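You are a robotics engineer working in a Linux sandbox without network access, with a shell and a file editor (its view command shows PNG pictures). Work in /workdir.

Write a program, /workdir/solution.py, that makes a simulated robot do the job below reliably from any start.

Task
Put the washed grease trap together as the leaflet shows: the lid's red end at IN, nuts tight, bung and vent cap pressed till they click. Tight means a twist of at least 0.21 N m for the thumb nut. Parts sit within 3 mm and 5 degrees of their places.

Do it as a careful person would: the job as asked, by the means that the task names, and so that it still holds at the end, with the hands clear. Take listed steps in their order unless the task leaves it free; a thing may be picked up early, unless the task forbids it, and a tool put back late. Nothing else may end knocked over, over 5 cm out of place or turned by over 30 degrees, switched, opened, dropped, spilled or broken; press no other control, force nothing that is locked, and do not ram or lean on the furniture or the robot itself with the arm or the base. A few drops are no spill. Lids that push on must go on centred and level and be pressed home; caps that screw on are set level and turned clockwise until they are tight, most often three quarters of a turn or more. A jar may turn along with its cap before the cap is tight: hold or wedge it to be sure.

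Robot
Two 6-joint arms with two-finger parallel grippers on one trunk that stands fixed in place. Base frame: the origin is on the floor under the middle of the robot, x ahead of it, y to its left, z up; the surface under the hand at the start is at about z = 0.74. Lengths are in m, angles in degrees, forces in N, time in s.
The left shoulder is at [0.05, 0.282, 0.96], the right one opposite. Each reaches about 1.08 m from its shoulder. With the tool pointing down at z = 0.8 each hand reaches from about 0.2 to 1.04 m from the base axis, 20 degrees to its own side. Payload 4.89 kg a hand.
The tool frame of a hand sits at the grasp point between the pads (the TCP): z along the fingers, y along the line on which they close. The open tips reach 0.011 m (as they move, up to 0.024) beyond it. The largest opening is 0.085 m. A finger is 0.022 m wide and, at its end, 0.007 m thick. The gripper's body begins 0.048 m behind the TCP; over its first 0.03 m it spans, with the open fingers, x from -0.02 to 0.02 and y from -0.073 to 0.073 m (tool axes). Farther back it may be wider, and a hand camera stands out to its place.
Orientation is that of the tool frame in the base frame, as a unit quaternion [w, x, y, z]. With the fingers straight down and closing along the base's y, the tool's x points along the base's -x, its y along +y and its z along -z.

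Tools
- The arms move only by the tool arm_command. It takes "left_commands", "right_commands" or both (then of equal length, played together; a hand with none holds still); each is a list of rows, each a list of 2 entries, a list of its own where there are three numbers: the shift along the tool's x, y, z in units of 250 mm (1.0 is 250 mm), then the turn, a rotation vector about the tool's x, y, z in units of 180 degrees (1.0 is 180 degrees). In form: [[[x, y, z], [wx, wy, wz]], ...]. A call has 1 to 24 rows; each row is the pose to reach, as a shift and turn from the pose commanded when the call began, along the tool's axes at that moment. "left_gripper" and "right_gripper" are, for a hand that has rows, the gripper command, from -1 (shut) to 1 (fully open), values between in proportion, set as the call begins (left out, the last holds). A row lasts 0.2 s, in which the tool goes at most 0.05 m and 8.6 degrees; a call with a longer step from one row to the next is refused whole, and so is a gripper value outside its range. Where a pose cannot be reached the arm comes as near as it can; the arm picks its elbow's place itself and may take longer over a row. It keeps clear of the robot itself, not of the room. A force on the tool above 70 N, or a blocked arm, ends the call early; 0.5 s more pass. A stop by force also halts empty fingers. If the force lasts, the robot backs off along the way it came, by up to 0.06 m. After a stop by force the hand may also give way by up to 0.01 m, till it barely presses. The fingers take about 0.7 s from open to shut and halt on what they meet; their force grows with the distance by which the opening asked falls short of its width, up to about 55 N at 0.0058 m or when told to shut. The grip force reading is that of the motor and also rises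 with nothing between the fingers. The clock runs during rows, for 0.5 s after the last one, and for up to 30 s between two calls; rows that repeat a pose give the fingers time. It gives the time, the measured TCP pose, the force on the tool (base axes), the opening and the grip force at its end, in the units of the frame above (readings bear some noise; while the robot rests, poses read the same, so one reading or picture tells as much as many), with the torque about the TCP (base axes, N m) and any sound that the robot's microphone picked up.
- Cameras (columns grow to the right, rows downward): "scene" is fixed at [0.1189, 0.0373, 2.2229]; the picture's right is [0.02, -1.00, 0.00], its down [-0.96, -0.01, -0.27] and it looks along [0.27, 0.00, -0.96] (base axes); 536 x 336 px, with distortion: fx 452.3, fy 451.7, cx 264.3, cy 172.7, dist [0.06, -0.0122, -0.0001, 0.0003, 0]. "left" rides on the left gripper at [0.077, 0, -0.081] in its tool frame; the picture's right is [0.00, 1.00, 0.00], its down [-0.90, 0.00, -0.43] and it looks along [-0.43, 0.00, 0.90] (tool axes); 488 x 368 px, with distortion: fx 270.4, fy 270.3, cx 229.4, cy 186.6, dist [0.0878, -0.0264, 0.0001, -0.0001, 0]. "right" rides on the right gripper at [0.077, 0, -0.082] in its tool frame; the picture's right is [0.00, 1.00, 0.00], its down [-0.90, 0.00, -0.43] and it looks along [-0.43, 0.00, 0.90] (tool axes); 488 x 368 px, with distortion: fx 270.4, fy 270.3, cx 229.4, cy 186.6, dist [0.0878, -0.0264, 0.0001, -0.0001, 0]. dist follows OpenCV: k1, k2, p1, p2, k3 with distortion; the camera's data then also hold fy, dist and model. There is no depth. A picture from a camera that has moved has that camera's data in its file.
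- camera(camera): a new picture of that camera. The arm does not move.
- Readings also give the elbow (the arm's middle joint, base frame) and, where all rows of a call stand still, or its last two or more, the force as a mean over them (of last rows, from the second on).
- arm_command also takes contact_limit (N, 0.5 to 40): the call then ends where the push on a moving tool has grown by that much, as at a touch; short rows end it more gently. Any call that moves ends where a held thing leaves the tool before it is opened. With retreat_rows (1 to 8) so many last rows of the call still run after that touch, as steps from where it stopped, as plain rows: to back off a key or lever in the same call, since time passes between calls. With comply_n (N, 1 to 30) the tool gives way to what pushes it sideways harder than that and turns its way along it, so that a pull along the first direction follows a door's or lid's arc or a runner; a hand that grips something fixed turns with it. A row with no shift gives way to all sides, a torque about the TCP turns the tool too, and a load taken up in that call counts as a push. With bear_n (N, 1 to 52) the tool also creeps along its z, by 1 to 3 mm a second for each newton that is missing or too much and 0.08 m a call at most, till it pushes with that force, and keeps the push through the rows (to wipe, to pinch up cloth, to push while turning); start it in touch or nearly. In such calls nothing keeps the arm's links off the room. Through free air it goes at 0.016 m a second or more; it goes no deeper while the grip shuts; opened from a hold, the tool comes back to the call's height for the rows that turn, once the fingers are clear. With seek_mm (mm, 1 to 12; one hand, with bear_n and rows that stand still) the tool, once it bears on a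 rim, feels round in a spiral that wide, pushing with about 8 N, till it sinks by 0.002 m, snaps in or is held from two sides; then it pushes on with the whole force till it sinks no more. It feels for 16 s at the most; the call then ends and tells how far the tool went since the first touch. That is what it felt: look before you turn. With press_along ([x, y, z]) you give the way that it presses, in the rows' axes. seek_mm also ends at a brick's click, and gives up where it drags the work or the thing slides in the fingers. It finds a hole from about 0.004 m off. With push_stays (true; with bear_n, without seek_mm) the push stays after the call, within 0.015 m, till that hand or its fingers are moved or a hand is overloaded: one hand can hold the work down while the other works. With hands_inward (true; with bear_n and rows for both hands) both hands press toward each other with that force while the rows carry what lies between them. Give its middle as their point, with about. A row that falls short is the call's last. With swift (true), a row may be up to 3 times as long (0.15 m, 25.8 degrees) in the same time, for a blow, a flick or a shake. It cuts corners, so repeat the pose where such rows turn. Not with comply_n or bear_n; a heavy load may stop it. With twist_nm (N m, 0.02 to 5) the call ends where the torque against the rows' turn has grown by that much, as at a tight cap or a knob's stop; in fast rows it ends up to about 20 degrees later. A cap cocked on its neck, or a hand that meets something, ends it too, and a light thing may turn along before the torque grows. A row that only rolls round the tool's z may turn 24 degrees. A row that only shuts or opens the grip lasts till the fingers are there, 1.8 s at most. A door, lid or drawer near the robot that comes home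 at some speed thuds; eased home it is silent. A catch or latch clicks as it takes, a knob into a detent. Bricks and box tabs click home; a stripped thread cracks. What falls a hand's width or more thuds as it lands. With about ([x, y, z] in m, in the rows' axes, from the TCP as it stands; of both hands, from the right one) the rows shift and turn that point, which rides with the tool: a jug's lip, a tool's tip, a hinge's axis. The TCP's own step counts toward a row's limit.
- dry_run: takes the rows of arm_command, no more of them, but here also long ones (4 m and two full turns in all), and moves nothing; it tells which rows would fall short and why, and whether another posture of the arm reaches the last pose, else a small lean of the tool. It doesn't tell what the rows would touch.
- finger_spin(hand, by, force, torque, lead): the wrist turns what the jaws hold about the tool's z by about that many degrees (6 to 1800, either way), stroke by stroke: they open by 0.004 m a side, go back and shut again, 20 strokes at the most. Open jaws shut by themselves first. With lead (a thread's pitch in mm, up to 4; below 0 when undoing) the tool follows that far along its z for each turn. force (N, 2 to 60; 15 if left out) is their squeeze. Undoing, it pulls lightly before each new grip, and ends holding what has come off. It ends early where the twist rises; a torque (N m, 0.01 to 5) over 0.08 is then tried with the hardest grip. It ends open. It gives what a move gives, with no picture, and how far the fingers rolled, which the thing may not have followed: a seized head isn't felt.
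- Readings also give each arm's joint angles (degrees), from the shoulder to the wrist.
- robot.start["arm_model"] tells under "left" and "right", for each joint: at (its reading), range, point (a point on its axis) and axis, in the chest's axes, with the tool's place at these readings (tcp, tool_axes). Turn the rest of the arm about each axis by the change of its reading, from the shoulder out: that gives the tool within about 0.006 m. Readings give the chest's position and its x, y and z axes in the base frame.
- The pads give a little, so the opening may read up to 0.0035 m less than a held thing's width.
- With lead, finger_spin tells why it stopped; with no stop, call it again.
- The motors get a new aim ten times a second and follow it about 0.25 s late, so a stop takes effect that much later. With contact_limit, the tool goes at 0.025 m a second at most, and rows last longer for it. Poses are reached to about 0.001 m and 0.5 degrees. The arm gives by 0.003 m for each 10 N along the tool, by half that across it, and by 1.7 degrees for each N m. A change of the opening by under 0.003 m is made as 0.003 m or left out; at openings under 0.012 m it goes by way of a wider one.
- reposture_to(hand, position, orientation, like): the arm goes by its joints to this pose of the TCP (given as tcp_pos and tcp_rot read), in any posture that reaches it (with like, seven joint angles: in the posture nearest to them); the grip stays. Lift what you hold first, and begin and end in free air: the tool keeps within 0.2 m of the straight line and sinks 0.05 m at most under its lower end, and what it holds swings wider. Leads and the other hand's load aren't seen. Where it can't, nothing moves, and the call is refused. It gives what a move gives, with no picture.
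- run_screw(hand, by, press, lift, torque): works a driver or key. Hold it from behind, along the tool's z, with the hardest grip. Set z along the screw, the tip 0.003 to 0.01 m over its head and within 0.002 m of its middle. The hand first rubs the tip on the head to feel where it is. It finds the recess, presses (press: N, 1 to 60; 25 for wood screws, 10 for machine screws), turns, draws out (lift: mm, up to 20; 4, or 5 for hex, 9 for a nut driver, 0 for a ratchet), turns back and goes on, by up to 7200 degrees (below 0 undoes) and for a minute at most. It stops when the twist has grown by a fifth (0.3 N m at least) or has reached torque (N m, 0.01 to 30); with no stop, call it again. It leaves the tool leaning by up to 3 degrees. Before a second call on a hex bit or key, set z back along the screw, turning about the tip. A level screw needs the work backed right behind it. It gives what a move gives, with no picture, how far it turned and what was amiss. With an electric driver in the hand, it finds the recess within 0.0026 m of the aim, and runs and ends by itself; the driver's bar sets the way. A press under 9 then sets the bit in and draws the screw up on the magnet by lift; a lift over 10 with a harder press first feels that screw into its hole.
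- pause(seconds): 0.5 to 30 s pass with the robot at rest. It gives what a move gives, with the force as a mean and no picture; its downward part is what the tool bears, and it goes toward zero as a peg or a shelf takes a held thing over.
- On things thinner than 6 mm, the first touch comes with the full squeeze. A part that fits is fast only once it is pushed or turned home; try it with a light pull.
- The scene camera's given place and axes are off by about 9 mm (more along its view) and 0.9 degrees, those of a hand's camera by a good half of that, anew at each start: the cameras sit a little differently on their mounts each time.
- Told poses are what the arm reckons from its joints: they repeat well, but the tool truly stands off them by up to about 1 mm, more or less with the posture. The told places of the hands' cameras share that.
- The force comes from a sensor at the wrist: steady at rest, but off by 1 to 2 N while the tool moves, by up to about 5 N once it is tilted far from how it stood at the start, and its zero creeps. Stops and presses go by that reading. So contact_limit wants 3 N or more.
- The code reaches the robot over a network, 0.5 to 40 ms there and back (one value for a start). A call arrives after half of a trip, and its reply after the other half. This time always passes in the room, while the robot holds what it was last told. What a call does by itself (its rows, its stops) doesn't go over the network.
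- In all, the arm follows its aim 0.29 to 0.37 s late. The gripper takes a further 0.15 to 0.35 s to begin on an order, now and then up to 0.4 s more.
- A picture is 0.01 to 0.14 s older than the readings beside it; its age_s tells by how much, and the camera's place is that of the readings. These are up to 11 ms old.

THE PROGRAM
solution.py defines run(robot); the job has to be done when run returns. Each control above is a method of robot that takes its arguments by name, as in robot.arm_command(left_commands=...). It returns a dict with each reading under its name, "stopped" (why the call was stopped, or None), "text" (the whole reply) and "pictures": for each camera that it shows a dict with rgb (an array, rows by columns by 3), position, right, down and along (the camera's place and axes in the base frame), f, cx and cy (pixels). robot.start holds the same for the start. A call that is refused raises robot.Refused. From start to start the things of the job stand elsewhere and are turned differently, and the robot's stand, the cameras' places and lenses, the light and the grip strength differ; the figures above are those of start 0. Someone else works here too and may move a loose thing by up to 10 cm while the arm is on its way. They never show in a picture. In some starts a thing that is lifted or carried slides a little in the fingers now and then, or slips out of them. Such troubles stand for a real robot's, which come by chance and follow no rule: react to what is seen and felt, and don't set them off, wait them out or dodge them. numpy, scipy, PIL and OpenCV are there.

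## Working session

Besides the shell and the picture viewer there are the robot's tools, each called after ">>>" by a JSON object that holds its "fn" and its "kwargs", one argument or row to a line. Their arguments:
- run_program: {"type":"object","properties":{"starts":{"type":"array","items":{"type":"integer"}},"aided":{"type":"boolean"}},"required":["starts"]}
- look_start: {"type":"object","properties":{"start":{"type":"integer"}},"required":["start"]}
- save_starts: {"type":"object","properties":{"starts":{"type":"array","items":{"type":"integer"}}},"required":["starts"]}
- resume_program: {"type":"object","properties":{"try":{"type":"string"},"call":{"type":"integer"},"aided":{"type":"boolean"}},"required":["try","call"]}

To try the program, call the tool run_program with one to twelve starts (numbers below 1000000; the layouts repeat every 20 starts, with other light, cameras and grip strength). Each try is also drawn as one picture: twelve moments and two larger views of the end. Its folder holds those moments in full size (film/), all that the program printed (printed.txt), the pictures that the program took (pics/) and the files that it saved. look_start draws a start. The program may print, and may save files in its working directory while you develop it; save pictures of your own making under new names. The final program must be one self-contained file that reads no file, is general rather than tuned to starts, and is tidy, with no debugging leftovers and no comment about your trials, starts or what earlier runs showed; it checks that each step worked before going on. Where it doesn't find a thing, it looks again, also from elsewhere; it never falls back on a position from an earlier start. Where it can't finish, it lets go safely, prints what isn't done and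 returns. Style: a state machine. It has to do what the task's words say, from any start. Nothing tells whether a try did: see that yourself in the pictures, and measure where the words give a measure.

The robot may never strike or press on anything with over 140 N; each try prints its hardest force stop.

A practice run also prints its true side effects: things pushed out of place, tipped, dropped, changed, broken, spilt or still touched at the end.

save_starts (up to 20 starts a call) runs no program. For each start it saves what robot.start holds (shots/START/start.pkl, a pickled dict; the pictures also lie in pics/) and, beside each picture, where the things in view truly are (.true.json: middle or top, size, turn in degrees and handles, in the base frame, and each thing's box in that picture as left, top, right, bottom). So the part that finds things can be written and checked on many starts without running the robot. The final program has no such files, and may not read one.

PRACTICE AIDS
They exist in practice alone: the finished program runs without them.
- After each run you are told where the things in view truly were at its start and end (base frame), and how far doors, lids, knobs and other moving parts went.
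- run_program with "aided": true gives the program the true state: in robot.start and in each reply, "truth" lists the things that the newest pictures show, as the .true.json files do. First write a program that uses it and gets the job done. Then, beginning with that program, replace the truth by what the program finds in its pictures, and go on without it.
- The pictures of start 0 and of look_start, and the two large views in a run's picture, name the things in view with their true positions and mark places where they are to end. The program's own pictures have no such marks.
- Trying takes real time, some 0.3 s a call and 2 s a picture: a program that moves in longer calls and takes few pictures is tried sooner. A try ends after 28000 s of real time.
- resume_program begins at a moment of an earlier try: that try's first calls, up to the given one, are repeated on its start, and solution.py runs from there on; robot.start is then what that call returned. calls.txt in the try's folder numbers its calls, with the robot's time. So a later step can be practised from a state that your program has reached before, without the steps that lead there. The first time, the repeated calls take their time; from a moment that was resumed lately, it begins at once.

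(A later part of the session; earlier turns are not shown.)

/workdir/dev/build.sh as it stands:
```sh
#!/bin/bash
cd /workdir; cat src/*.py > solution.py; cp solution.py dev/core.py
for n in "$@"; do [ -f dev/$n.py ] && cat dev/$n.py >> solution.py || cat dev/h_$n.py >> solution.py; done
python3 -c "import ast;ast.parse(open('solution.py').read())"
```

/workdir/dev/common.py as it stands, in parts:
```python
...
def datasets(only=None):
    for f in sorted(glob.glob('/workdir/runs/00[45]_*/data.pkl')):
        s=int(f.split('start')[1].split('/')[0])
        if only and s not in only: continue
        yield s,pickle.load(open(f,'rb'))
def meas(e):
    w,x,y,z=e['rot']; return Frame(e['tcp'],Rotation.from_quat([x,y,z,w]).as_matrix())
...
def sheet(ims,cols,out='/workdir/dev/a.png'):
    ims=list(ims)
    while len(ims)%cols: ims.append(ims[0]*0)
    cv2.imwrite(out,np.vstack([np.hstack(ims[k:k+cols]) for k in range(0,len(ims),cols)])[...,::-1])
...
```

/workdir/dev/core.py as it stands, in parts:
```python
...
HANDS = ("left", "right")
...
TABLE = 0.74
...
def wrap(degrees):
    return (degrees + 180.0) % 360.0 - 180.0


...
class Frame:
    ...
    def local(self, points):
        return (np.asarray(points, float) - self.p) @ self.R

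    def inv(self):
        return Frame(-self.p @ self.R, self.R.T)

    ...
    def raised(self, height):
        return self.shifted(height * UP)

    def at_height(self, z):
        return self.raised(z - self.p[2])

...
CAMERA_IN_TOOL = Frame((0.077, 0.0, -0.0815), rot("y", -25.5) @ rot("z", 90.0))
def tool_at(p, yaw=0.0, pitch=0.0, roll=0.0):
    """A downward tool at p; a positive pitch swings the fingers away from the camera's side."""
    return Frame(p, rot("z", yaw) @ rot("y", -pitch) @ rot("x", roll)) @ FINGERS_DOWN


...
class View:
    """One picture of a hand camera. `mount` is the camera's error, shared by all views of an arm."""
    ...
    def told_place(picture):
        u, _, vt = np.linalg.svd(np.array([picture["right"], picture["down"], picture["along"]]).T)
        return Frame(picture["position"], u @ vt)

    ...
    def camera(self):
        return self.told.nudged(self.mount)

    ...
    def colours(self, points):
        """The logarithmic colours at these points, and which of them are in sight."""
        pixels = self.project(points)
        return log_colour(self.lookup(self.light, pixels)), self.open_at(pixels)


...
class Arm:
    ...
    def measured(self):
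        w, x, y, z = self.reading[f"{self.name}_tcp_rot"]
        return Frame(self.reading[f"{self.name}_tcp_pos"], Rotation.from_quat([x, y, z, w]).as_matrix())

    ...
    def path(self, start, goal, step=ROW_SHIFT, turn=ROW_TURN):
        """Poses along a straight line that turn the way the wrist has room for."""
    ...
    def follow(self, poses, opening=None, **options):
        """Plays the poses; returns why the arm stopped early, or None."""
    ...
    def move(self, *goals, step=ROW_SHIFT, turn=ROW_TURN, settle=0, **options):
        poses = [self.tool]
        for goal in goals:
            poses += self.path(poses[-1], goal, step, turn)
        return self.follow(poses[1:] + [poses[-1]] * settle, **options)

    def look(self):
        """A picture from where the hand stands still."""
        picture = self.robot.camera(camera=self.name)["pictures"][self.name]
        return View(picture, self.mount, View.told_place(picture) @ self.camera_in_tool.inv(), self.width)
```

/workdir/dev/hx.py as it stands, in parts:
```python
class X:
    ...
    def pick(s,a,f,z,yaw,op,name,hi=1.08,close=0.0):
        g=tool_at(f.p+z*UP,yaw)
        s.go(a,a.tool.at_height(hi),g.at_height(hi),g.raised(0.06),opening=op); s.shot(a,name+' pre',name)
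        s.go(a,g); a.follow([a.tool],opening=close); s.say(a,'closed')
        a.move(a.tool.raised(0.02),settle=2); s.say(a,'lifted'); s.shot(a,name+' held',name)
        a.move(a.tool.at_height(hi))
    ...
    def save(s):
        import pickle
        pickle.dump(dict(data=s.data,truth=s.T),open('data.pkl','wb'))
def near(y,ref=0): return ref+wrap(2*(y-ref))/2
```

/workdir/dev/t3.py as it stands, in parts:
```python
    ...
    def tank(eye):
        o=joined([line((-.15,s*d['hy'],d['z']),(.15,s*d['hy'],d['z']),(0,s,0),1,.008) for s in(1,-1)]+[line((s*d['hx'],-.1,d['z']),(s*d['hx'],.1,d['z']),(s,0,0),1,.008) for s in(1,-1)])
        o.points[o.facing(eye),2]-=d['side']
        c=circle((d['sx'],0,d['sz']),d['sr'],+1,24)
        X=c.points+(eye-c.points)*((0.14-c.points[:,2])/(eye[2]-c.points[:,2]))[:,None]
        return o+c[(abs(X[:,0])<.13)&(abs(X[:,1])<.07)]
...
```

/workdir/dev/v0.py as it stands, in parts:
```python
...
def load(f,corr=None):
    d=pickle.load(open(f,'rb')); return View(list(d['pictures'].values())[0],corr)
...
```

View /workdir/dev/a.png

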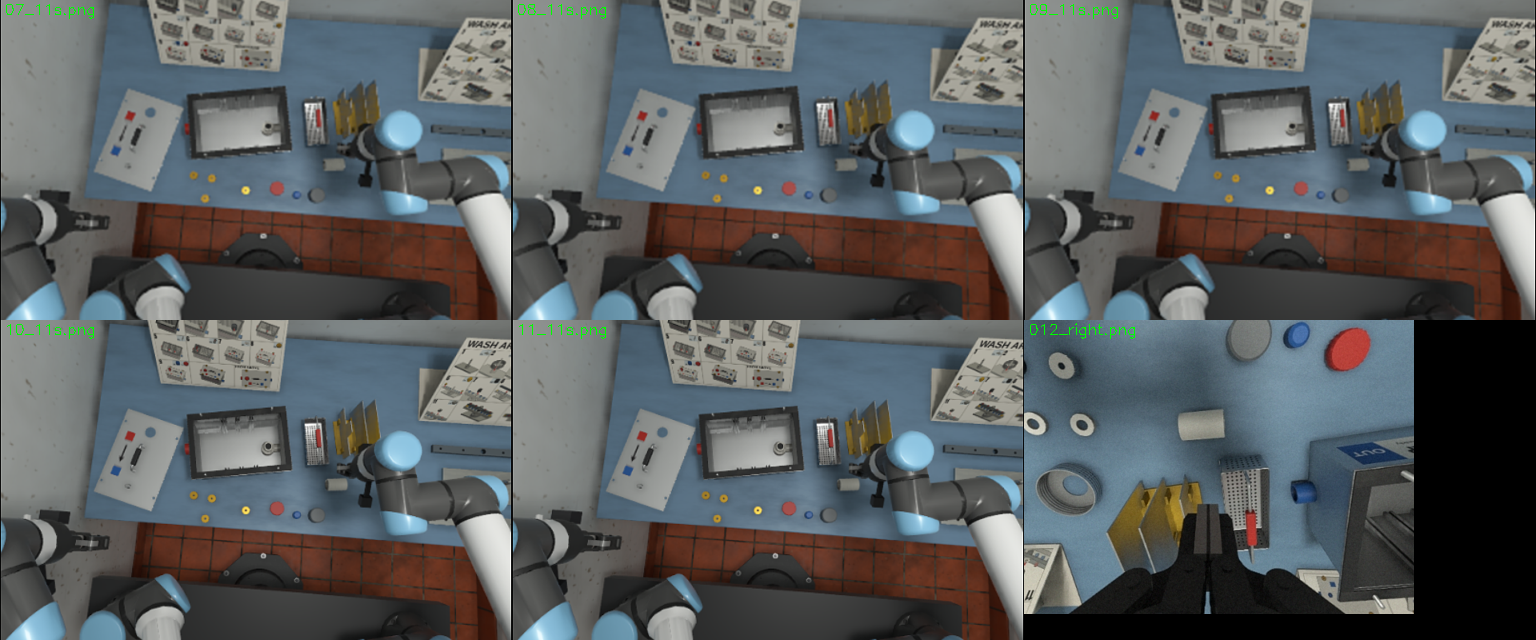

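```bash
cd /workdir && cat > dev/h_exp5.py <<'E'

class Quit(Exception): pass
def run(robot):
    x=X(robot); L,R=x.L,x.R; tf=x.tf
    park={'left':tool_at((0.30,0.42,1.2)),'right':tool_at((0.30,-0.45,1.2))}
    L.move(L.tool.at_height(1.15),park['left'])
    def see(a,tag,name,ref):
        r=robot.camera(camera=a.name)
        x.data.append(dict(tag=name+' '+tag,hand=a.name,pic=r['pictures'][a.name],width=a.width,tcp=a.reading[a.name+'_tcp_pos'],rot=a.reading[a.name+'_tcp_rot'],truth=r['truth']))
        c=[t for t in r['truth'] if t['name']==name]
        if not c: print('not seen',name,tag); raise Quit
        return min(c,key=lambda t:np.linalg.norm(np.array(t['centre'][:2])-ref[:2]))
    def job(a,name,k,zg,op,zc,turn=None):
        t=x.T[name][k]; hi=1.0
        def mv(*g,**kw):
            st=a.move(*g,**kw)
            if st:
                print('STOP',name,'t',a.reading['t'],st[:70],a.reading.get('heard'),'above grasp',(a.measured.p-g0.p)*1e3,'w',a.width)
                a.tool=a.measured; a.move(a.tool.at_height(1.05),opening=.085,settle=5)
                u=see(a,'dropped',name,a.measured.p); print('   lies',(np.array(u['centre'])-t['centre'])*1e3,'tilt',u['tilt'],'dyaw',wrap(u['yaw']-t['yaw'])); raise Quit
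        for _ in range(3):
            yaw=0 if turn is None else near(t['yaw']+turn)
            g0=g=tool_at(t['centre'][:2]+[TABLE+zg],yaw)
            mv(a.tool.at_height(hi),g.at_height(hi),g.raised(0.07),opening=op,settle=2); a.tool=a.measured
            u=see(a,'pre',name,g.p); d=np.array(u['centre'])-t['centre']; 
            if np.linalg.norm(d)<0.003: break
            print('MOVED',name,d*1e3,u['yaw']-t['yaw'],'t',a.reading['t']); t=u
        mv(g,settle=2); a.follow([a.tool],opening=0)
        h0=a.measured.local(t['centre']); print(name,'t',a.reading['t'],'g',a.reading[a.name+'_grasp_force'],end='; ')
        def held(tag):
            u=see(a,tag,name,a.measured.p); h=a.measured.local(u['centre'])
            if np.linalg.norm(h-h0)>0.002 or u['tilt']>1: print('SLID',name,tag,(h-h0)*1e3,'tilt',u['tilt'],'yaw',wrap(u['yaw']-t['yaw']),'w',a.width,'t',a.reading['t'])
            return h
        top=g.at_height(TABLE+zc)
        mv(top,step=.015,settle=2); held('high')
        mv(tool_at(x.tank.p,yaw).at_height(TABLE+zc),top,step=.03,settle=2); h=held('carried')
        a.move(g.raised(0.025)); a.move(g.raised(-.002),contact_limit=4); a.follow([a.tool],opening=op); a.move(a.tool.at_height(hi),settle=2); a.tool=a.measured
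    jobs=[(R,'standpipe',0,.06,.056,.25),(R,'pipe hood',0,.042,.066,.23),(R,'weir plate',0,.13,.02,.31,90),(R,'scrap basket',0,.1,.035,.28,90),
          (L,'grease trap lid',0,.052,.05,.24,0),(L,'thumb nut',3,.027,.045,.22),(L,'inspection bung',0,.032,.066,.22),(L,'vent cap',0,.03,.045,.22)]
    n=int(robot.start['pictures']['scene']['rgb'].sum())%8; last=R
    for j in (jobs*2)[n:n+6]:
        if j[0] is not last: last.move(last.tool.at_height(1.1),park[last.name]); last=j[0]
        try: job(*j)
        except Quit: pass
    x.save()
E
dev/build.sh hx exp5
```

```text
(no output)
```

>>> {"fn": "run_program", "kwargs": {
  "starts": [20,100,120,140,160,180,200,220,240,260],
  "aided": true
}}

```text
start 20: the program ran to its end; ended at 141 s after 75 calls; force stops 0; side effects: none; picture: runs/010_start20/film.png
truly, at the start (base frame, m): grease trap tank middle [0.61, 0.131, 0.819], turned -80.0 degrees; baffle plate middle [0.695, -0.255, 0.811], turned -80.0 degrees; weir plate middle [0.688, -0.214, 0.811], turned -80.0 degrees; baffle plate middle [0.702, -0.294, 0.811], turned -80.0 degrees; scrap basket middle [0.656, -0.122, 0.787], turned -83.0 degrees; standpipe middle [0.515, -0.189, 0.772], turned 74.0 degrees; pipe hood middle [0.41, -0.14, 0.764], turned -2.0 degrees; grease trap lid middle [0.559, 0.474, 0.764], turned 165.0 degrees; thumb nut middle [0.446, 0.275, 0.748], turned -107.0 degrees; thumb nut middle [0.441, 0.214, 0.748], turned 73.0 degrees; thumb nut middle [0.371, 0.23, 0.748], turned 106.0 degrees; thumb nut middle [0.409, 0.096, 0.748], turned 72.0 degrees; inspection bung middle [0.424, -0.009, 0.75], turned 79.0 degrees; vent cap middle [0.407, -0.076, 0.752], turned -14.0 degrees; baffle holder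 middle [0.695, -0.253, 0.758], turned -80.0 degrees; filter cup middle [0.635, -0.42, 0.755], turned -90.0 degrees
truly, at the end (base frame, m): grease trap tank middle [0.61, 0.131, 0.819], turned -80.0 degrees; baffle plate middle [0.695, -0.255, 0.811], turned -80.0 degrees; weir plate middle [0.719, -0.211, 0.811], turned -80.0 degrees; baffle plate middle [0.702, -0.295, 0.811], turned -80.0 degrees; scrap basket middle [0.659, -0.132, 0.787], turned -85.0 degrees; standpipe middle [0.515, -0.189, 0.772], turned 75.0 degrees; pipe hood middle [0.41, -0.14, 0.764], turned -2.0 degrees; grease trap lid middle [0.559, 0.474, 0.764], turned 165.0 degrees; thumb nut middle [0.446, 0.275, 0.748], turned -107.0 degrees; thumb nut middle [0.441, 0.214, 0.748], turned 73.0 degrees; thumb nut middle [0.371, 0.23, 0.748], turned 106.0 degrees; thumb nut middle [0.409, 0.096, 0.748], turned 72.0 degrees; inspection bung middle [0.424, -0.009, 0.75], turned 79.0 degrees; vent cap middle [0.407, -0.075, 0.752], turned -14.0 degrees
vent cap t 13.1 g 63.6; standpipe t 40.7 g 61.9; pipe hood t 64.1 g 62.7; weir plate t 88.0 g 59.0; SLID weir plate carried [-0.  -0.2  4.7] tilt 0 yaw 0.0 w 0.0027 t 98.2
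scrap basket t 109.4 g 63.9; STOP scrap basket t 111.8 stopped in row 10 (right hand): the held thing left the tool; the comm thud above grasp [ -0.4  -0.1 131. ] w 0.0
   lies [  3. -10.   0.] tilt 0 dyaw -2.0
grease trap lid t 124.3 g 63.8;

start 100: the program ran to its end; ended at 145 s after 78 calls; force stops 0; side effects: none; picture: runs/010_start100/film.png
truly, at the start (base frame, m): grease trap tank middle [0.61, 0.131, 0.819], turned -80.0 degrees; baffle plate middle [0.695, -0.255, 0.811], turned -80.0 degrees; weir plate middle [0.688, -0.214, 0.811], turned -80.0 degrees; baffle plate middle [0.702, -0.294, 0.811], turned -80.0 degrees; scrap basket middle [0.656, -0.122, 0.787], turned -83.0 degrees; standpipe middle [0.515, -0.189, 0.772], turned 74.0 degrees; pipe hood middle [0.41, -0.14, 0.764], turned -2.0 degrees; grease trap lid middle [0.559, 0.474, 0.764], turned 165.0 degrees; thumb nut middle [0.446, 0.275, 0.748], turned -107.0 degrees; thumb nut middle [0.441, 0.214, 0.748], turned 73.0 degrees; thumb nut middle [0.371, 0.23, 0.748], turned 106.0 degrees; thumb nut middle [0.409, 0.096, 0.748], turned 72.0 degrees; inspection bung middle [0.424, -0.009, 0.75], turned 79.0 degrees; vent cap middle [0.407, -0.076, 0.752], turned -14.0 degrees; baffle holder middle [0.695, -0.253, 0.758], turned -80.0 degrees; bearing ring middle [0.525, -0.38, 0.744], turned -90.0 degrees
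truly, at the end (base frame, m): grease trap tank middle [0.61, 0.131, 0.819], turned -80.0 degrees; baffle plate middle [0.695, -0.255, 0.811], turned -80.0 degrees; weir plate middle [0.688, -0.214, 0.811], turned -80.0 degrees; baffle plate middle [0.702, -0.294, 0.811], turned -80.0 degrees; scrap basket middle [0.656, -0.122, 0.787], turned -83.0 degrees; standpipe middle [0.516, -0.189, 0.772], turned 75.0 degrees; pipe hood middle [0.41, -0.14, 0.764], turned -7.0 degrees; grease trap lid middle [0.56, 0.475, 0.764], turned 165.0 degrees; thumb nut middle [0.446, 0.275, 0.748], turned -107.0 degrees; thumb nut middle [0.441, 0.214, 0.748], turned 73.0 degrees; thumb nut middle [0.371, 0.23, 0.748], turned 106.0 degrees; thumb nut middle [0.409, 0.097, 0.748], turned 73.0 degrees; inspection bung middle [0.424, -0.009, 0.75], turned 79.0 degrees; vent cap middle [0.407, -0.076, 0.752], turned -14.0 degrees; knurled nut middle [0.445, -0.38, 0.749], turned 90.0 degrees; bearing ring middle [0.525, -0.38, 0.744], turned -90.0 degrees
grease trap lid t 12.1 g 56.3; thumb nut t 36.6 g 57.0; inspection bung t 57.5 g 55.4; vent cap t 78.0 g 57.4; standpipe t 104.9 g 57.1; pipe hood t 128.2 g 56.4;

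start 120: the program ran to its end; ended at 137 s after 74 calls; force stops 0; side effects: none; picture: runs/010_start120/film.png
truly, at the start (base frame, m): grease trap tank middle [0.61, 0.13, 0.819], turned -80.0 degrees; baffle plate middle [0.695, -0.255, 0.811], turned -81.0 degrees; weir plate middle [0.688, -0.214, 0.811], turned -81.0 degrees; baffle plate middle [0.702, -0.295, 0.811], turned -81.0 degrees; scrap basket middle [0.656, -0.122, 0.787], turned -83.0 degrees; standpipe middle [0.515, -0.189, 0.772], turned 74.0 degrees; pipe hood middle [0.41, -0.141, 0.764], turned -2.0 degrees; grease trap lid middle [0.559, 0.474, 0.764], turned 165.0 degrees; thumb nut middle [0.447, 0.275, 0.748], turned -107.0 degrees; thumb nut middle [0.441, 0.213, 0.748], turned 73.0 degrees; thumb nut middle [0.371, 0.229, 0.748], turned 106.0 degrees; thumb nut middle [0.409, 0.096, 0.748], turned 72.0 degrees; inspection bung middle [0.424, -0.009, 0.75], turned 79.0 degrees; vent cap middle [0.407, -0.076, 0.752], turned -14.0 degrees; baffle holder middle [0.695, -0.253, 0.758], turned -81.0 degrees; bearing ring middle [0.525, -0.38, 0.744], turned -90.0 degrees
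truly, at the end (base frame, m): grease trap tank middle [0.61, 0.13, 0.819], turned -80.0 degrees; baffle plate middle [0.695, -0.255, 0.811], turned -81.0 degrees; weir plate middle [0.688, -0.214, 0.811], turned -81.0 degrees; baffle plate middle [0.702, -0.295, 0.811], turned -81.0 degrees; scrap basket middle [0.656, -0.122, 0.787], turned -83.0 degrees; standpipe middle [0.518, -0.183, 0.772], turned 77.0 degrees; pipe hood middle [0.409, -0.141, 0.764], turned -2.0 degrees; grease trap lid middle [0.56, 0.474, 0.764], turned 165.0 degrees; thumb nut middle [0.447, 0.275, 0.748], turned -107.0 degrees; thumb nut middle [0.441, 0.213, 0.748], turned 73.0 degrees; thumb nut middle [0.371, 0.229, 0.748], turned 106.0 degrees; thumb nut middle [0.409, 0.096, 0.748], turned 72.0 degrees; inspection bung middle [0.424, -0.009, 0.75], turned 79.0 degrees; vent cap middle [0.407, -0.076, 0.752], turned -16.0 degrees
vent cap t 13.6 g 57.1; SLID vent cap high [ 0.1  0.3 -2. ] tilt 0 yaw -2.0 w 0.0256 t 17.2
SLID vent cap carried [ 0.3 -0.1 -2.9] tilt 0 yaw -2.0 w 0.0256 t 22.2
standpipe t 40.3 g 56.1; STOP standpipe t 42.3 stopped in row 9 (right hand): the held thing left the tool; the comma None above grasp [ -0.8   0.5 118. ] w 0.0276
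   lies [3. 6. 0.] tilt 0 dyaw 3.0
pipe hood t 50.7 g 56.5; weir plate t 73.7 g 52.1; scrap basket t 95.4 g 57.2; grease trap lid t 120.2 g 56.4;

start 140: the program ran to its end; ended at 140 s after 78 calls; force stops 0; side effects: none; picture: runs/010_start140/film.png
truly, at the start (base frame, m): grease trap tank middle [0.61, 0.13, 0.819], turned -80.0 degrees; baffle plate middle [0.695, -0.255, 0.811], turned -81.0 degrees; weir plate middle [0.688, -0.214, 0.811], turned -81.0 degrees; baffle plate middle [0.702, -0.295, 0.811], turned -81.0 degrees; scrap basket middle [0.656, -0.122, 0.787], turned -83.0 degrees; standpipe middle [0.515, -0.189, 0.772], turned 74.0 degrees; pipe hood middle [0.41, -0.141, 0.764], turned -2.0 degrees; grease trap lid middle [0.559, 0.474, 0.764], turned 165.0 degrees; thumb nut middle [0.447, 0.275, 0.748], turned -107.0 degrees; thumb nut middle [0.441, 0.213, 0.748], turned 73.0 degrees; thumb nut middle [0.371, 0.229, 0.748], turned 106.0 degrees; thumb nut middle [0.409, 0.096, 0.748], turned 72.0 degrees; inspection bung middle [0.424, -0.009, 0.75], turned 79.0 degrees; vent cap middle [0.407, -0.076, 0.752], turned -14.0 degrees; bearing ring middle [0.525, -0.38, 0.744], turned -90.0 degrees; knurled nut middle [0.445, -0.38, 0.749], turned 90.0 degrees
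truly, at the end (base frame, m): grease trap tank middle [0.61, 0.13, 0.819], turned -80.0 degrees; baffle plate middle [0.695, -0.255, 0.811], turned -81.0 degrees; weir plate middle [0.688, -0.214, 0.811], turned -81.0 degrees; baffle plate middle [0.702, -0.295, 0.811], turned -81.0 degrees; scrap basket middle [0.656, -0.121, 0.787], turned -83.0 degrees; standpipe middle [0.516, -0.189, 0.772], turned 74.0 degrees; pipe hood middle [0.41, -0.14, 0.764], turned -2.0 degrees; grease trap lid middle [0.56, 0.475, 0.764], turned 165.0 degrees; thumb nut middle [0.447, 0.275, 0.748], turned -107.0 degrees; thumb nut middle [0.441, 0.213, 0.748], turned 73.0 degrees; thumb nut middle [0.371, 0.229, 0.748], turned 106.0 degrees; thumb nut middle [0.409, 0.096, 0.748], turned 75.0 degrees; inspection bung middle [0.424, -0.009, 0.75], turned 79.0 degrees; vent cap middle [0.407, -0.076, 0.752], turned -14.0 degrees
standpipe t 7.9 g 45.8; pipe hood t 31.0 g 44.6; weir plate t 54.3 g 41.3; SLID weir plate carried [-0.4  1.3  7.1] tilt 0 yaw 0.0 w 0.0027 t 64.3
scrap basket t 76.1 g 45.9; grease trap lid t 101.6 g 45.8; thumb nut t 126.1 g 45.9;

start 160: the program ran to its end; ended at 138 s after 76 calls; force stops 0; side effects: none; picture: runs/010_start160/film.png
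truly, at the start (base frame, m): grease trap tank middle [0.61, 0.13, 0.819], turned -80.0 degrees; baffle plate middle [0.695, -0.255, 0.811], turned -81.0 degrees; weir plate middle [0.688, -0.214, 0.811], turned -81.0 degrees; baffle plate middle [0.702, -0.295, 0.811], turned -81.0 degrees; scrap basket middle [0.656, -0.122, 0.787], turned -83.0 degrees; standpipe middle [0.515, -0.189, 0.772], turned 74.0 degrees; pipe hood middle [0.41, -0.141, 0.764], turned -2.0 degrees; grease trap lid middle [0.559, 0.474, 0.764], turned 165.0 degrees; thumb nut middle [0.447, 0.275, 0.748], turned -107.0 degrees; thumb nut middle [0.441, 0.213, 0.748], turned 73.0 degrees; thumb nut middle [0.371, 0.229, 0.748], turned 106.0 degrees; thumb nut middle [0.409, 0.096, 0.748], turned 72.0 degrees; inspection bung middle [0.424, -0.009, 0.75], turned 79.0 degrees; vent cap middle [0.407, -0.076, 0.752], turned -14.0 degrees; bearing ring middle [0.525, -0.38, 0.744], turned -90.0 degrees; knurled nut middle [0.445, -0.38, 0.749], turned 90.0 degrees
truly, at the end (base frame, m): grease trap tank middle [0.61, 0.13, 0.819], turned -80.0 degrees; baffle plate middle [0.695, -0.255, 0.811], turned -81.0 degrees; weir plate middle [0.688, -0.211, 0.811], turned -81.0 degrees; baffle plate middle [0.702, -0.295, 0.811], turned -81.0 degrees; scrap basket middle [0.657, -0.122, 0.787], turned -83.0 degrees; standpipe middle [0.515, -0.189, 0.772], turned 74.0 degrees; pipe hood middle [0.41, -0.141, 0.764], turned -2.0 degrees; grease trap lid middle [0.559, 0.474, 0.764], turned 165.0 degrees; thumb nut middle [0.447, 0.275, 0.748], turned -107.0 degrees; thumb nut middle [0.441, 0.213, 0.748], turned 73.0 degrees; thumb nut middle [0.371, 0.229, 0.748], turned 106.0 degrees;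 thumb nut middle [0.409, 0.096, 0.748], turned 72.0 degrees; inspection bung middle [0.424, -0.009, 0.75], turned 79.0 degrees; vent cap middle [0.406, -0.076, 0.752], turned -14.0 degrees; knurled nut middle [0.445, -0.38, 0.749], turned 90.0 degrees; bearing ring middle [0.525, -0.38, 0.744], turned -90.0 degrees
weir plate t 8.5 g 50.0; scrap basket t 30.7 g 54.9; grease trap lid t 56.4 g 54.4; thumb nut t 80.6 g 54.9; inspection bung t 101.4 g 55.1; vent cap t 122.0 g 54.6;

start 180: the program ran to its end; ended at 147 s after 78 calls; force stops 0; side effects: none; picture: runs/010_start180/film.png
truly, at the start (base frame, m): grease trap tank middle [0.61, 0.13, 0.819], turned -80.0 degrees; baffle plate middle [0.695, -0.255, 0.811], turned -81.0 degrees; weir plate middle [0.688, -0.214, 0.811], turned -81.0 degrees; baffle plate middle [0.702, -0.295, 0.811], turned -81.0 degrees; scrap basket middle [0.656, -0.122, 0.787], turned -83.0 degrees; standpipe middle [0.515, -0.189, 0.772], turned 74.0 degrees; pipe hood middle [0.41, -0.141, 0.764], turned -2.0 degrees; grease trap lid middle [0.559, 0.474, 0.764], turned 165.0 degrees; thumb nut middle [0.447, 0.275, 0.748], turned -107.0 degrees; thumb nut middle [0.441, 0.213, 0.748], turned 73.0 degrees; thumb nut middle [0.371, 0.229, 0.748], turned 106.0 degrees; thumb nut middle [0.409, 0.096, 0.748], turned 72.0 degrees; inspection bung middle [0.424, -0.009, 0.75], turned 79.0 degrees; vent cap middle [0.407, -0.076, 0.752], turned -14.0 degrees; bearing ring middle [0.525, -0.38, 0.744], turned -90.0 degrees; baffle holder middle [0.695, -0.253, 0.758], turned -81.0 degrees
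truly, at the end (base frame, m): grease trap tank middle [0.61, 0.13, 0.819], turned -80.0 degrees; baffle plate middle [0.695, -0.255, 0.811], turned -81.0 degrees; weir plate middle [0.688, -0.214, 0.811], turned -81.0 degrees; baffle plate middle [0.702, -0.295, 0.811], turned -81.0 degrees; scrap basket middle [0.656, -0.122, 0.787], turned -83.0 degrees; standpipe middle [0.516, -0.189, 0.772], turned 75.0 degrees; pipe hood middle [0.41, -0.142, 0.764], turned -2.0 degrees; grease trap lid middle [0.56, 0.475, 0.764], turned 165.0 degrees; thumb nut middle [0.447, 0.275, 0.748], turned -107.0 degrees; thumb nut middle [0.441, 0.213, 0.748], turned 73.0 degrees; thumb nut middle [0.371, 0.229, 0.748], turned 106.0 degrees; thumb nut middle [0.409, 0.096, 0.748], turned 74.0 degrees; inspection bung middle [0.424, -0.01, 0.75], turned 79.0 degrees; vent cap middle [0.406, -0.076, 0.752], turned -14.0 degrees; knurled nut middle [0.445, -0.38, 0.749], turned 90.0 degrees; bearing ring middle [0.525, -0.38, 0.744], turned -90.0 degrees
grease trap lid t 11.9 g 48.6; thumb nut t 36.1 g 48.5; inspection bung t 57.2 g 48.1; vent cap t 78.4 g 48.7; standpipe t 106.3 g 48.1; pipe hood t 129.6 g 48.1;

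start 200: the program ran to its end; ended at 147 s after 77 calls; force stops 0; side effects: none; picture: runs/010_start200/film.png
truly, at the start (base frame, m): grease trap tank middle [0.61, 0.131, 0.819], turned -80.0 degrees; baffle plate middle [0.695, -0.255, 0.811], turned -80.0 degrees; weir plate middle [0.688, -0.214, 0.811], turned -80.0 degrees; baffle plate middle [0.702, -0.294, 0.811], turned -80.0 degrees; scrap basket middle [0.656, -0.122, 0.787], turned -83.0 degrees; standpipe middle [0.515, -0.189, 0.772], turned 74.0 degrees; pipe hood middle [0.41, -0.14, 0.764], turned -2.0 degrees; grease trap lid middle [0.559, 0.474, 0.764], turned 165.0 degrees; thumb nut middle [0.446, 0.275, 0.748], turned -107.0 degrees; thumb nut middle [0.441, 0.214, 0.748], turned 73.0 degrees; thumb nut middle [0.371, 0.23, 0.748], turned 106.0 degrees; thumb nut middle [0.409, 0.096, 0.748], turned 72.0 degrees; inspection bung middle [0.424, -0.009, 0.75], turned 79.0 degrees; vent cap middle [0.407, -0.076, 0.752], turned -14.0 degrees; grease trap leaflet middle [0.934, 0.221, 0.873], turned -90.0 degrees; baffle holder middle [0.695, -0.253, 0.758], turned -80.0 degrees
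truly, at the end (base frame, m): grease trap tank middle [0.61, 0.131, 0.819], turned -80.0 degrees; baffle plate middle [0.695, -0.255, 0.811], turned -80.0 degrees; weir plate middle [0.688, -0.214, 0.811], turned -80.0 degrees; baffle plate middle [0.702, -0.294, 0.811], turned -80.0 degrees; scrap basket middle [0.656, -0.121, 0.787], turned -83.0 degrees; standpipe middle [0.516, -0.188, 0.772], turned 75.0 degrees; pipe hood middle [0.41, -0.14, 0.764], turned -2.0 degrees; grease trap lid middle [0.559, 0.474, 0.764], turned 165.0 degrees; thumb nut middle [0.446, 0.275, 0.748], turned -107.0 degrees; thumb nut middle [0.441, 0.214, 0.748], turned 73.0 degrees; thumb nut middle [0.371, 0.23, 0.748], turned 106.0 degrees; thumb nut middle [0.409, 0.096, 0.748], turned 72.0 degrees; inspection bung middle [0.424, -0.009, 0.75], turned 79.0 degrees; vent cap middle [0.407, -0.076, 0.752], turned -14.0 degrees; baffle holder middle [0.695, -0.253, 0.758], turned -80.0 degrees; bearing ring middle [0.525, -0.38, 0.744], turned -90.0 degrees
scrap basket t 9.6 g 55.0; grease trap lid t 35.4 g 55.0; thumb nut t 59.9 g 54.6; inspection bung t 81.3 g 54.0; vent cap t 102.6 g 54.7; standpipe t 129.7 g 53.8;

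start 220: the program ran to its end; ended at 141 s after 77 calls; force stops 0; side effects: none; picture: runs/010_start220/film.png
truly, at the start (base frame, m): grease trap tank middle [0.61, 0.131, 0.819], turned -80.0 degrees; baffle plate middle [0.695, -0.255, 0.811], turned -80.0 degrees; weir plate middle [0.688, -0.214, 0.811], turned -80.0 degrees; baffle plate middle [0.702, -0.294, 0.811], turned -80.0 degrees; scrap basket middle [0.656, -0.122, 0.787], turned -83.0 degrees; standpipe middle [0.515, -0.189, 0.772], turned 74.0 degrees; pipe hood middle [0.41, -0.14, 0.764], turned -2.0 degrees; grease trap lid middle [0.559, 0.474, 0.764], turned 165.0 degrees; thumb nut middle [0.446, 0.275, 0.748], turned -107.0 degrees; thumb nut middle [0.441, 0.214, 0.748], turned 73.0 degrees; thumb nut middle [0.371, 0.23, 0.748], turned 106.0 degrees; thumb nut middle [0.409, 0.096, 0.748], turned 72.0 degrees; inspection bung middle [0.424, -0.009, 0.75], turned 79.0 degrees; vent cap middle [0.407, -0.076, 0.752], turned -14.0 degrees; baffle holder middle [0.695, -0.253, 0.758], turned -80.0 degrees; filter cup middle [0.635, -0.42, 0.755], turned -90.0 degrees
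truly, at the end (base frame, m): grease trap tank middle [0.61, 0.131, 0.819], turned -80.0 degrees; baffle plate middle [0.695, -0.255, 0.811], turned -80.0 degrees; weir plate middle [0.677, -0.213, 0.811], turned -80.0 degrees; baffle plate middle [0.702, -0.294, 0.811], turned -80.0 degrees; scrap basket middle [0.656, -0.121, 0.787], turned -83.0 degrees; standpipe middle [0.515, -0.189, 0.772], turned 74.0 degrees; pipe hood middle [0.41, -0.139, 0.764], turned -2.0 degrees; grease trap lid middle [0.56, 0.474, 0.764], turned 165.0 degrees; thumb nut middle [0.446, 0.275, 0.748], turned -107.0 degrees; thumb nut middle [0.441, 0.214, 0.748], turned 73.0 degrees; thumb nut middle [0.371, 0.23, 0.748], turned 106.0 degrees; thumb nut middle [0.41, 0.097, 0.748], turned 74.0 degrees; inspection bung middle [0.424, -0.009, 0.75], turned 79.0 degrees; vent cap middle [0.407, -0.076, 0.752], turned -14.0 degrees; baffle holder middle [0.695, -0.253, 0.758], turned -80.0 degrees; knurled nut middle [0.445, -0.38, 0.749], turned 90.0 degrees
pipe hood t 9.6 g 60.2; weir plate t 33.3 g 56.3; scrap basket t 54.5 g 60.8; grease trap lid t 80.2 g 60.4; thumb nut t 105.0 g 61.0; inspection bung t 126.0 g 59.9;

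start 240: the program ran to its end; ended at 131 s after 71 calls; force stops 1, the hardest at 70 N; side effects: none; picture: runs/010_start240/film.png
truly, at the start (base frame, m): grease trap tank middle [0.61, 0.13, 0.819], turned -80.0 degrees; baffle plate middle [0.695, -0.255, 0.811], turned -81.0 degrees; weir plate middle [0.688, -0.214, 0.811], turned -81.0 degrees; baffle plate middle [0.702, -0.295, 0.811], turned -81.0 degrees; scrap basket middle [0.656, -0.122, 0.787], turned -83.0 degrees; standpipe middle [0.515, -0.189, 0.772], turned 74.0 degrees; pipe hood middle [0.41, -0.141, 0.764], turned -2.0 degrees; grease trap lid middle [0.559, 0.474, 0.764], turned 165.0 degrees; thumb nut middle [0.447, 0.275, 0.748], turned -107.0 degrees; thumb nut middle [0.441, 0.213, 0.748], turned 73.0 degrees; thumb nut middle [0.371, 0.229, 0.748], turned 106.0 degrees; thumb nut middle [0.409, 0.096, 0.748], turned 72.0 degrees; inspection bung middle [0.424, -0.009, 0.75], turned 79.0 degrees; vent cap middle [0.407, -0.076, 0.752], turned -14.0 degrees; baffle holder middle [0.695, -0.253, 0.758], turned -81.0 degrees; bearing ring middle [0.525, -0.38, 0.744], turned -90.0 degrees
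truly, at the end (base frame, m): grease trap tank middle [0.61, 0.13, 0.819], turned -80.0 degrees; baffle plate middle [0.695, -0.255, 0.811], turned -81.0 degrees; weir plate middle [0.659, -0.219, 0.811], turned -81.0 degrees; baffle plate middle [0.702, -0.295, 0.811], turned -81.0 degrees; scrap basket middle [0.603, -0.098, 0.787], turned -82.0 degrees; standpipe middle [0.515, -0.189, 0.772], turned 74.0 degrees; pipe hood middle [0.41, -0.14, 0.764], turned -2.0 degrees; grease trap lid middle [0.559, 0.474, 0.764], turned 165.0 degrees; thumb nut middle [0.447, 0.275, 0.748], turned -107.0 degrees; thumb nut middle [0.441, 0.213, 0.748], turned 73.0 degrees; thumb nut middle [0.371, 0.229, 0.748], turned 106.0 degrees; thumb nut middle [0.409, 0.096, 0.748], turned 72.0 degrees; inspection bung middle [0.424, -0.01, 0.75], turned 79.0 degrees; vent cap middle [0.407, -0.077, 0.752], turned -14.0 degrees; baffle holder middle [0.695, -0.253, 0.758], turned -81.0 degrees; bearing ring middle [0.525, -0.38, 0.744], turned -90.0 degrees
inspection bung t 13.7 g 58.0; vent cap t 35.1 g 59.0; SLID vent cap high [ 0.8 -1.7 -0.9] tilt 0 yaw 0.0 w 0.0255 t 38.8
standpipe t 62.1 g 58.5; pipe hood t 85.6 g 57.9; weir plate t 109.2 g 54.3; STOP scrap basket t 128.7 stopped in row 4 (right hand): the force on the tool passed its limit  None above grasp [ 0.5 -0.1 16. ] w 0.0348
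   lies [-53.  24.   0.] tilt 0 dyaw 1.0

start 260: the program ran to its end; ended at 152 s after 80 calls; force stops 0; side effects: none; picture: runs/010_start260/film.png
truly, at the start (base frame, m): grease trap tank middle [0.61, 0.131, 0.819], turned -80.0 degrees; baffle plate middle [0.695, -0.255, 0.811], turned -80.0 degrees; weir plate middle [0.688, -0.214, 0.811], turned -80.0 degrees; baffle plate middle [0.702, -0.294, 0.811], turned -80.0 degrees; scrap basket middle [0.656, -0.122, 0.787], turned -83.0 degrees; standpipe middle [0.515, -0.189, 0.772], turned 74.0 degrees; pipe hood middle [0.41, -0.14, 0.764], turned -2.0 degrees; grease trap lid middle [0.559, 0.474, 0.764], turned 165.0 degrees; thumb nut middle [0.446, 0.275, 0.748], turned -107.0 degrees; thumb nut middle [0.441, 0.214, 0.748], turned 73.0 degrees; thumb nut middle [0.371, 0.23, 0.748], turned 106.0 degrees; thumb nut middle [0.409, 0.096, 0.748], turned 72.0 degrees; inspection bung middle [0.424, -0.009, 0.75], turned 79.0 degrees; vent cap middle [0.407, -0.076, 0.752], turned -14.0 degrees; grease trap leaflet middle [0.934, 0.221, 0.873], turned -90.0 degrees; baffle holder middle [0.695, -0.253, 0.758], turned -80.0 degrees
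truly, at the end (base frame, m): grease trap tank middle [0.61, 0.131, 0.819], turned -80.0 degrees; baffle plate middle [0.695, -0.255, 0.811], turned -80.0 degrees; weir plate middle [0.715, -0.212, 0.811], turned -80.0 degrees; baffle plate middle [0.702, -0.294, 0.811], turned -80.0 degrees; scrap basket middle [0.656, -0.122, 0.787], turned -83.0 degrees; standpipe middle [0.516, -0.189, 0.772], turned 75.0 degrees; pipe hood middle [0.41, -0.139, 0.764], turned -2.0 degrees; grease trap lid middle [0.559, 0.475, 0.764], turned 165.0 degrees; thumb nut middle [0.446, 0.275, 0.748], turned -107.0 degrees; thumb nut middle [0.441, 0.214, 0.748], turned 73.0 degrees; thumb nut middle [0.371, 0.23, 0.748], turned 106.0 degrees; thumb nut middle [0.409, 0.096, 0.748], turned 72.0 degrees; inspection bung middle [0.424, -0.009, 0.75], turned 79.0 degrees; vent cap middle [0.407, -0.077, 0.752], turned -14.0 degrees
vent cap t 16.1 g 55.4; standpipe t 42.4 g 55.4; pipe hood t 65.5 g 55.3; weir plate t 88.7 g 51.1; scrap basket t 109.8 g 55.8; grease trap lid t 135.3 g 55.5;
```

```bash
cd /workdir
cd dev && python3 - <<'E'
from common import *
for s in (20,220,240,260,160,120,140):
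    D=pickle.load(open(f'../runs/010_start{s}/data.pkl','rb'))
    print(s)
    for e in D['data']:
        for t in e['truth']:
            if t['name']=='weir plate' and s not in (120,) and ('weir' in e['tag'] or 'basket' in e['tag']): print('   ',e['tag'],t['centre'],t['tilt'],np.round(meas(e).local(t['centre'])*1e3,1) if 'weir' in e['tag'] else '')
E
tail -8 ../runs/010_start260/calls.txt | head -0; grep -c . ../runs/010_start260/calls.txt
```

```text
20
    weir plate pre [0.688, -0.214, 0.811] 0 [  1.1  -1.3 129.1]
    weir plate high [0.688, -0.214, 0.991] 0 [-0.2  0.  59.1]
    weir plate carried [0.689, -0.214, 0.986] 0 [-0.5 -0.2 64.1]
    scrap basket pre [0.719, -0.211, 0.811] 3 
    scrap basket dropped [0.719, -0.211, 0.811] 3 
220
    weir plate pre [0.688, -0.214, 0.811] 0 [  1.2   0.7 128.8]
    weir plate high [0.689, -0.213, 0.99] 0 [-1.1  0.7 59.6]
    weir plate carried [0.689, -0.213, 0.991] 0 [-1.2  0.5 58.9]
    scrap basket pre [0.677, -0.213, 0.811] 2 
    scrap basket high [0.677, -0.213, 0.811] 2 
    scrap basket carried [0.677, -0.213, 0.811] 2 
240
    weir plate pre [0.688, -0.214, 0.811] 0 [  1.2  -0.7 128.6]
    weir plate high [0.689, -0.215, 0.991] 0 [-1.3 -0.8 58.7]
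    weir plate carried [0.689, -0.214, 0.991] 0 [-1.4 -0.1 58.7]
    scrap basket pre [0.659, -0.219, 0.811] 0 
    scrap basket dropped [0.659, -0.219, 0.811] 0 
260
    weir plate pre [0.688, -0.214, 0.811] 0 [  0.6  -1.8 128.3]
    weir plate high [0.689, -0.215, 0.991] 0 [-0.7 -0.6 59.2]
    weir plate carried [0.689, -0.214, 0.991] 0 [-0.9 -0.3 59.2]
    scrap basket pre [0.715, -0.212, 0.811] 3 
    scrap basket high [0.715, -0.212, 0.811] 3 
    scrap basket carried [0.715, -0.212, 0.811] 3 
160
    weir plate pre [0.688, -0.214, 0.811] 0 [ -0.1  -0.3 129.1]
    weir plate high [0.688, -0.215, 0.991] 0 [ 0.2 -0.3 58.6]
    weir plate carried [0.689, -0.215, 0.991] 0 [-0.4 -0.5 58.6]
    scrap basket pre [0.688, -0.211, 0.811] 3 
    scrap basket high [0.688, -0.211, 0.811] 3 
    scrap basket carried [0.688, -0.211, 0.811] 3 
120
140
    weir plate pre [0.688, -0.214, 0.811] 0 [  1.7  -0.  130.2]
    weir plate high [0.689, -0.214, 0.991] 0 [-1.3  0.4 59.3]
    weir plate carried [0.689, -0.213, 0.984] 0 [-0.9  0.7 66. ]
    scrap basket pre [0.688, -0.214, 0.811] 0 
    scrap basket high [0.688, -0.214, 0.811] 0 
    scrap basket carried [0.688, -0.214, 0.811] 0 
80
```

```bash
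cd /workdir
cd dev && python3 - <<'E'
from common import *
import json
for s in range(20):
    d=pickle.load(open(f'../shots/{s}/start.pkl','rb')); o=[]
    for h in HANDS:
        v=View(d['pictures'][h],np.zeros(6),View.told_place(d['pictures'][h])@CAMERA_IN_TOOL.inv(),.085)
        X,Y=np.meshgrid(np.arange(.45,.85,.005),np.arange(-.5,.5,.005)); c,ok=v.colours(np.stack([X,Y,X*0+TABLE],-1)); c=c[ok]
        ab=np.stack([c[:,0]-c[:,1],c[:,2]-c[:,1]],1); t=(ab[:,0]<-.12)&(ab[:,0]>-.45)
        o.append(f"{np.median(ab[t],0)} {np.exp(np.median(c[t,1]))-12:.0f} ({t.mean():.2f})")
    print(s,*o)
E
python3 - <<'E'
import sys; sys.path.insert(0,'/workdir/dev')
from common import *
ims=[]
for s,D in datasets([9,22,27,31,34,37]):
    for tag in ('rack','weir plate#0'):
        for e in D['data']:
            if e['tag']==tag: ims.append(cv2.resize(e['pic']['rgb'][::-1,::-1][100:,90:420].copy(),None,fx=1.15,fy=1.15,interpolation=2))
sheet(ims,4)
E
```

```text
0 [-0.18  0.1 ] 84 (0.35) [-0.2   0.11] 93 (0.72)
1 [-0.12  0.14] 129 (0.05) [-0.23  0.2 ] 151 (0.51)
2 [-0.15  0.1 ] 93 (0.27) [-0.16  0.11] 101 (0.63)
3 [-0.27  0.22] 110 (0.22) [-0.24  0.22] 116 (0.63)
4 [-0.18  0.09] 93 (0.27) [-0.22  0.11] 87 (0.66)
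5 [-0.21  0.2 ] 103 (0.09) [-0.19  0.17] 131 (0.63)
6 [-0.26  0.15] 113 (0.18) [-0.22  0.13] 128 (0.67)
7 [-0.16  0.08] 100 (0.34) [-0.18  0.06] 92 (0.59)
8 [-0.17  0.13] 79 (0.35) [-0.22  0.14] 119 (0.55)
9 [-0.17  0.13] 134 (0.50) [-0.17  0.13] 138 (0.82)
10 [-0.23  0.17] 102 (0.38) [-0.21  0.15] 108 (0.62)
11 [-0.14  0.09] 90 (0.24) [-0.18  0.12] 106 (0.69)
12 [-0.18  0.1 ] 145 (0.30) [-0.2   0.13] 140 (0.64)
13 [-0.2   0.15] 94 (0.18) [-0.21  0.15] 116 (0.67)
14 [-0.19  0.17] 100 (0.34) [-0.2   0.17] 105 (0.59)
15 [-0.21  0.19] 113 (0.42) [-0.25  0.22] 103 (0.68)
16 [-0.2   0.08] 75 (0.07) [-0.2   0.11] 93 (0.62)
17 [-0.17  0.14] 152 (0.37) [-0.23  0.19] 117 (0.66)
18 [-0.19  0.15] 78 (0.30) [-0.22  0.16] 109 (0.60)
19 [-0.16  0.12] 67 (0.19) [-0.23  0.16] 94 (0.59)
```

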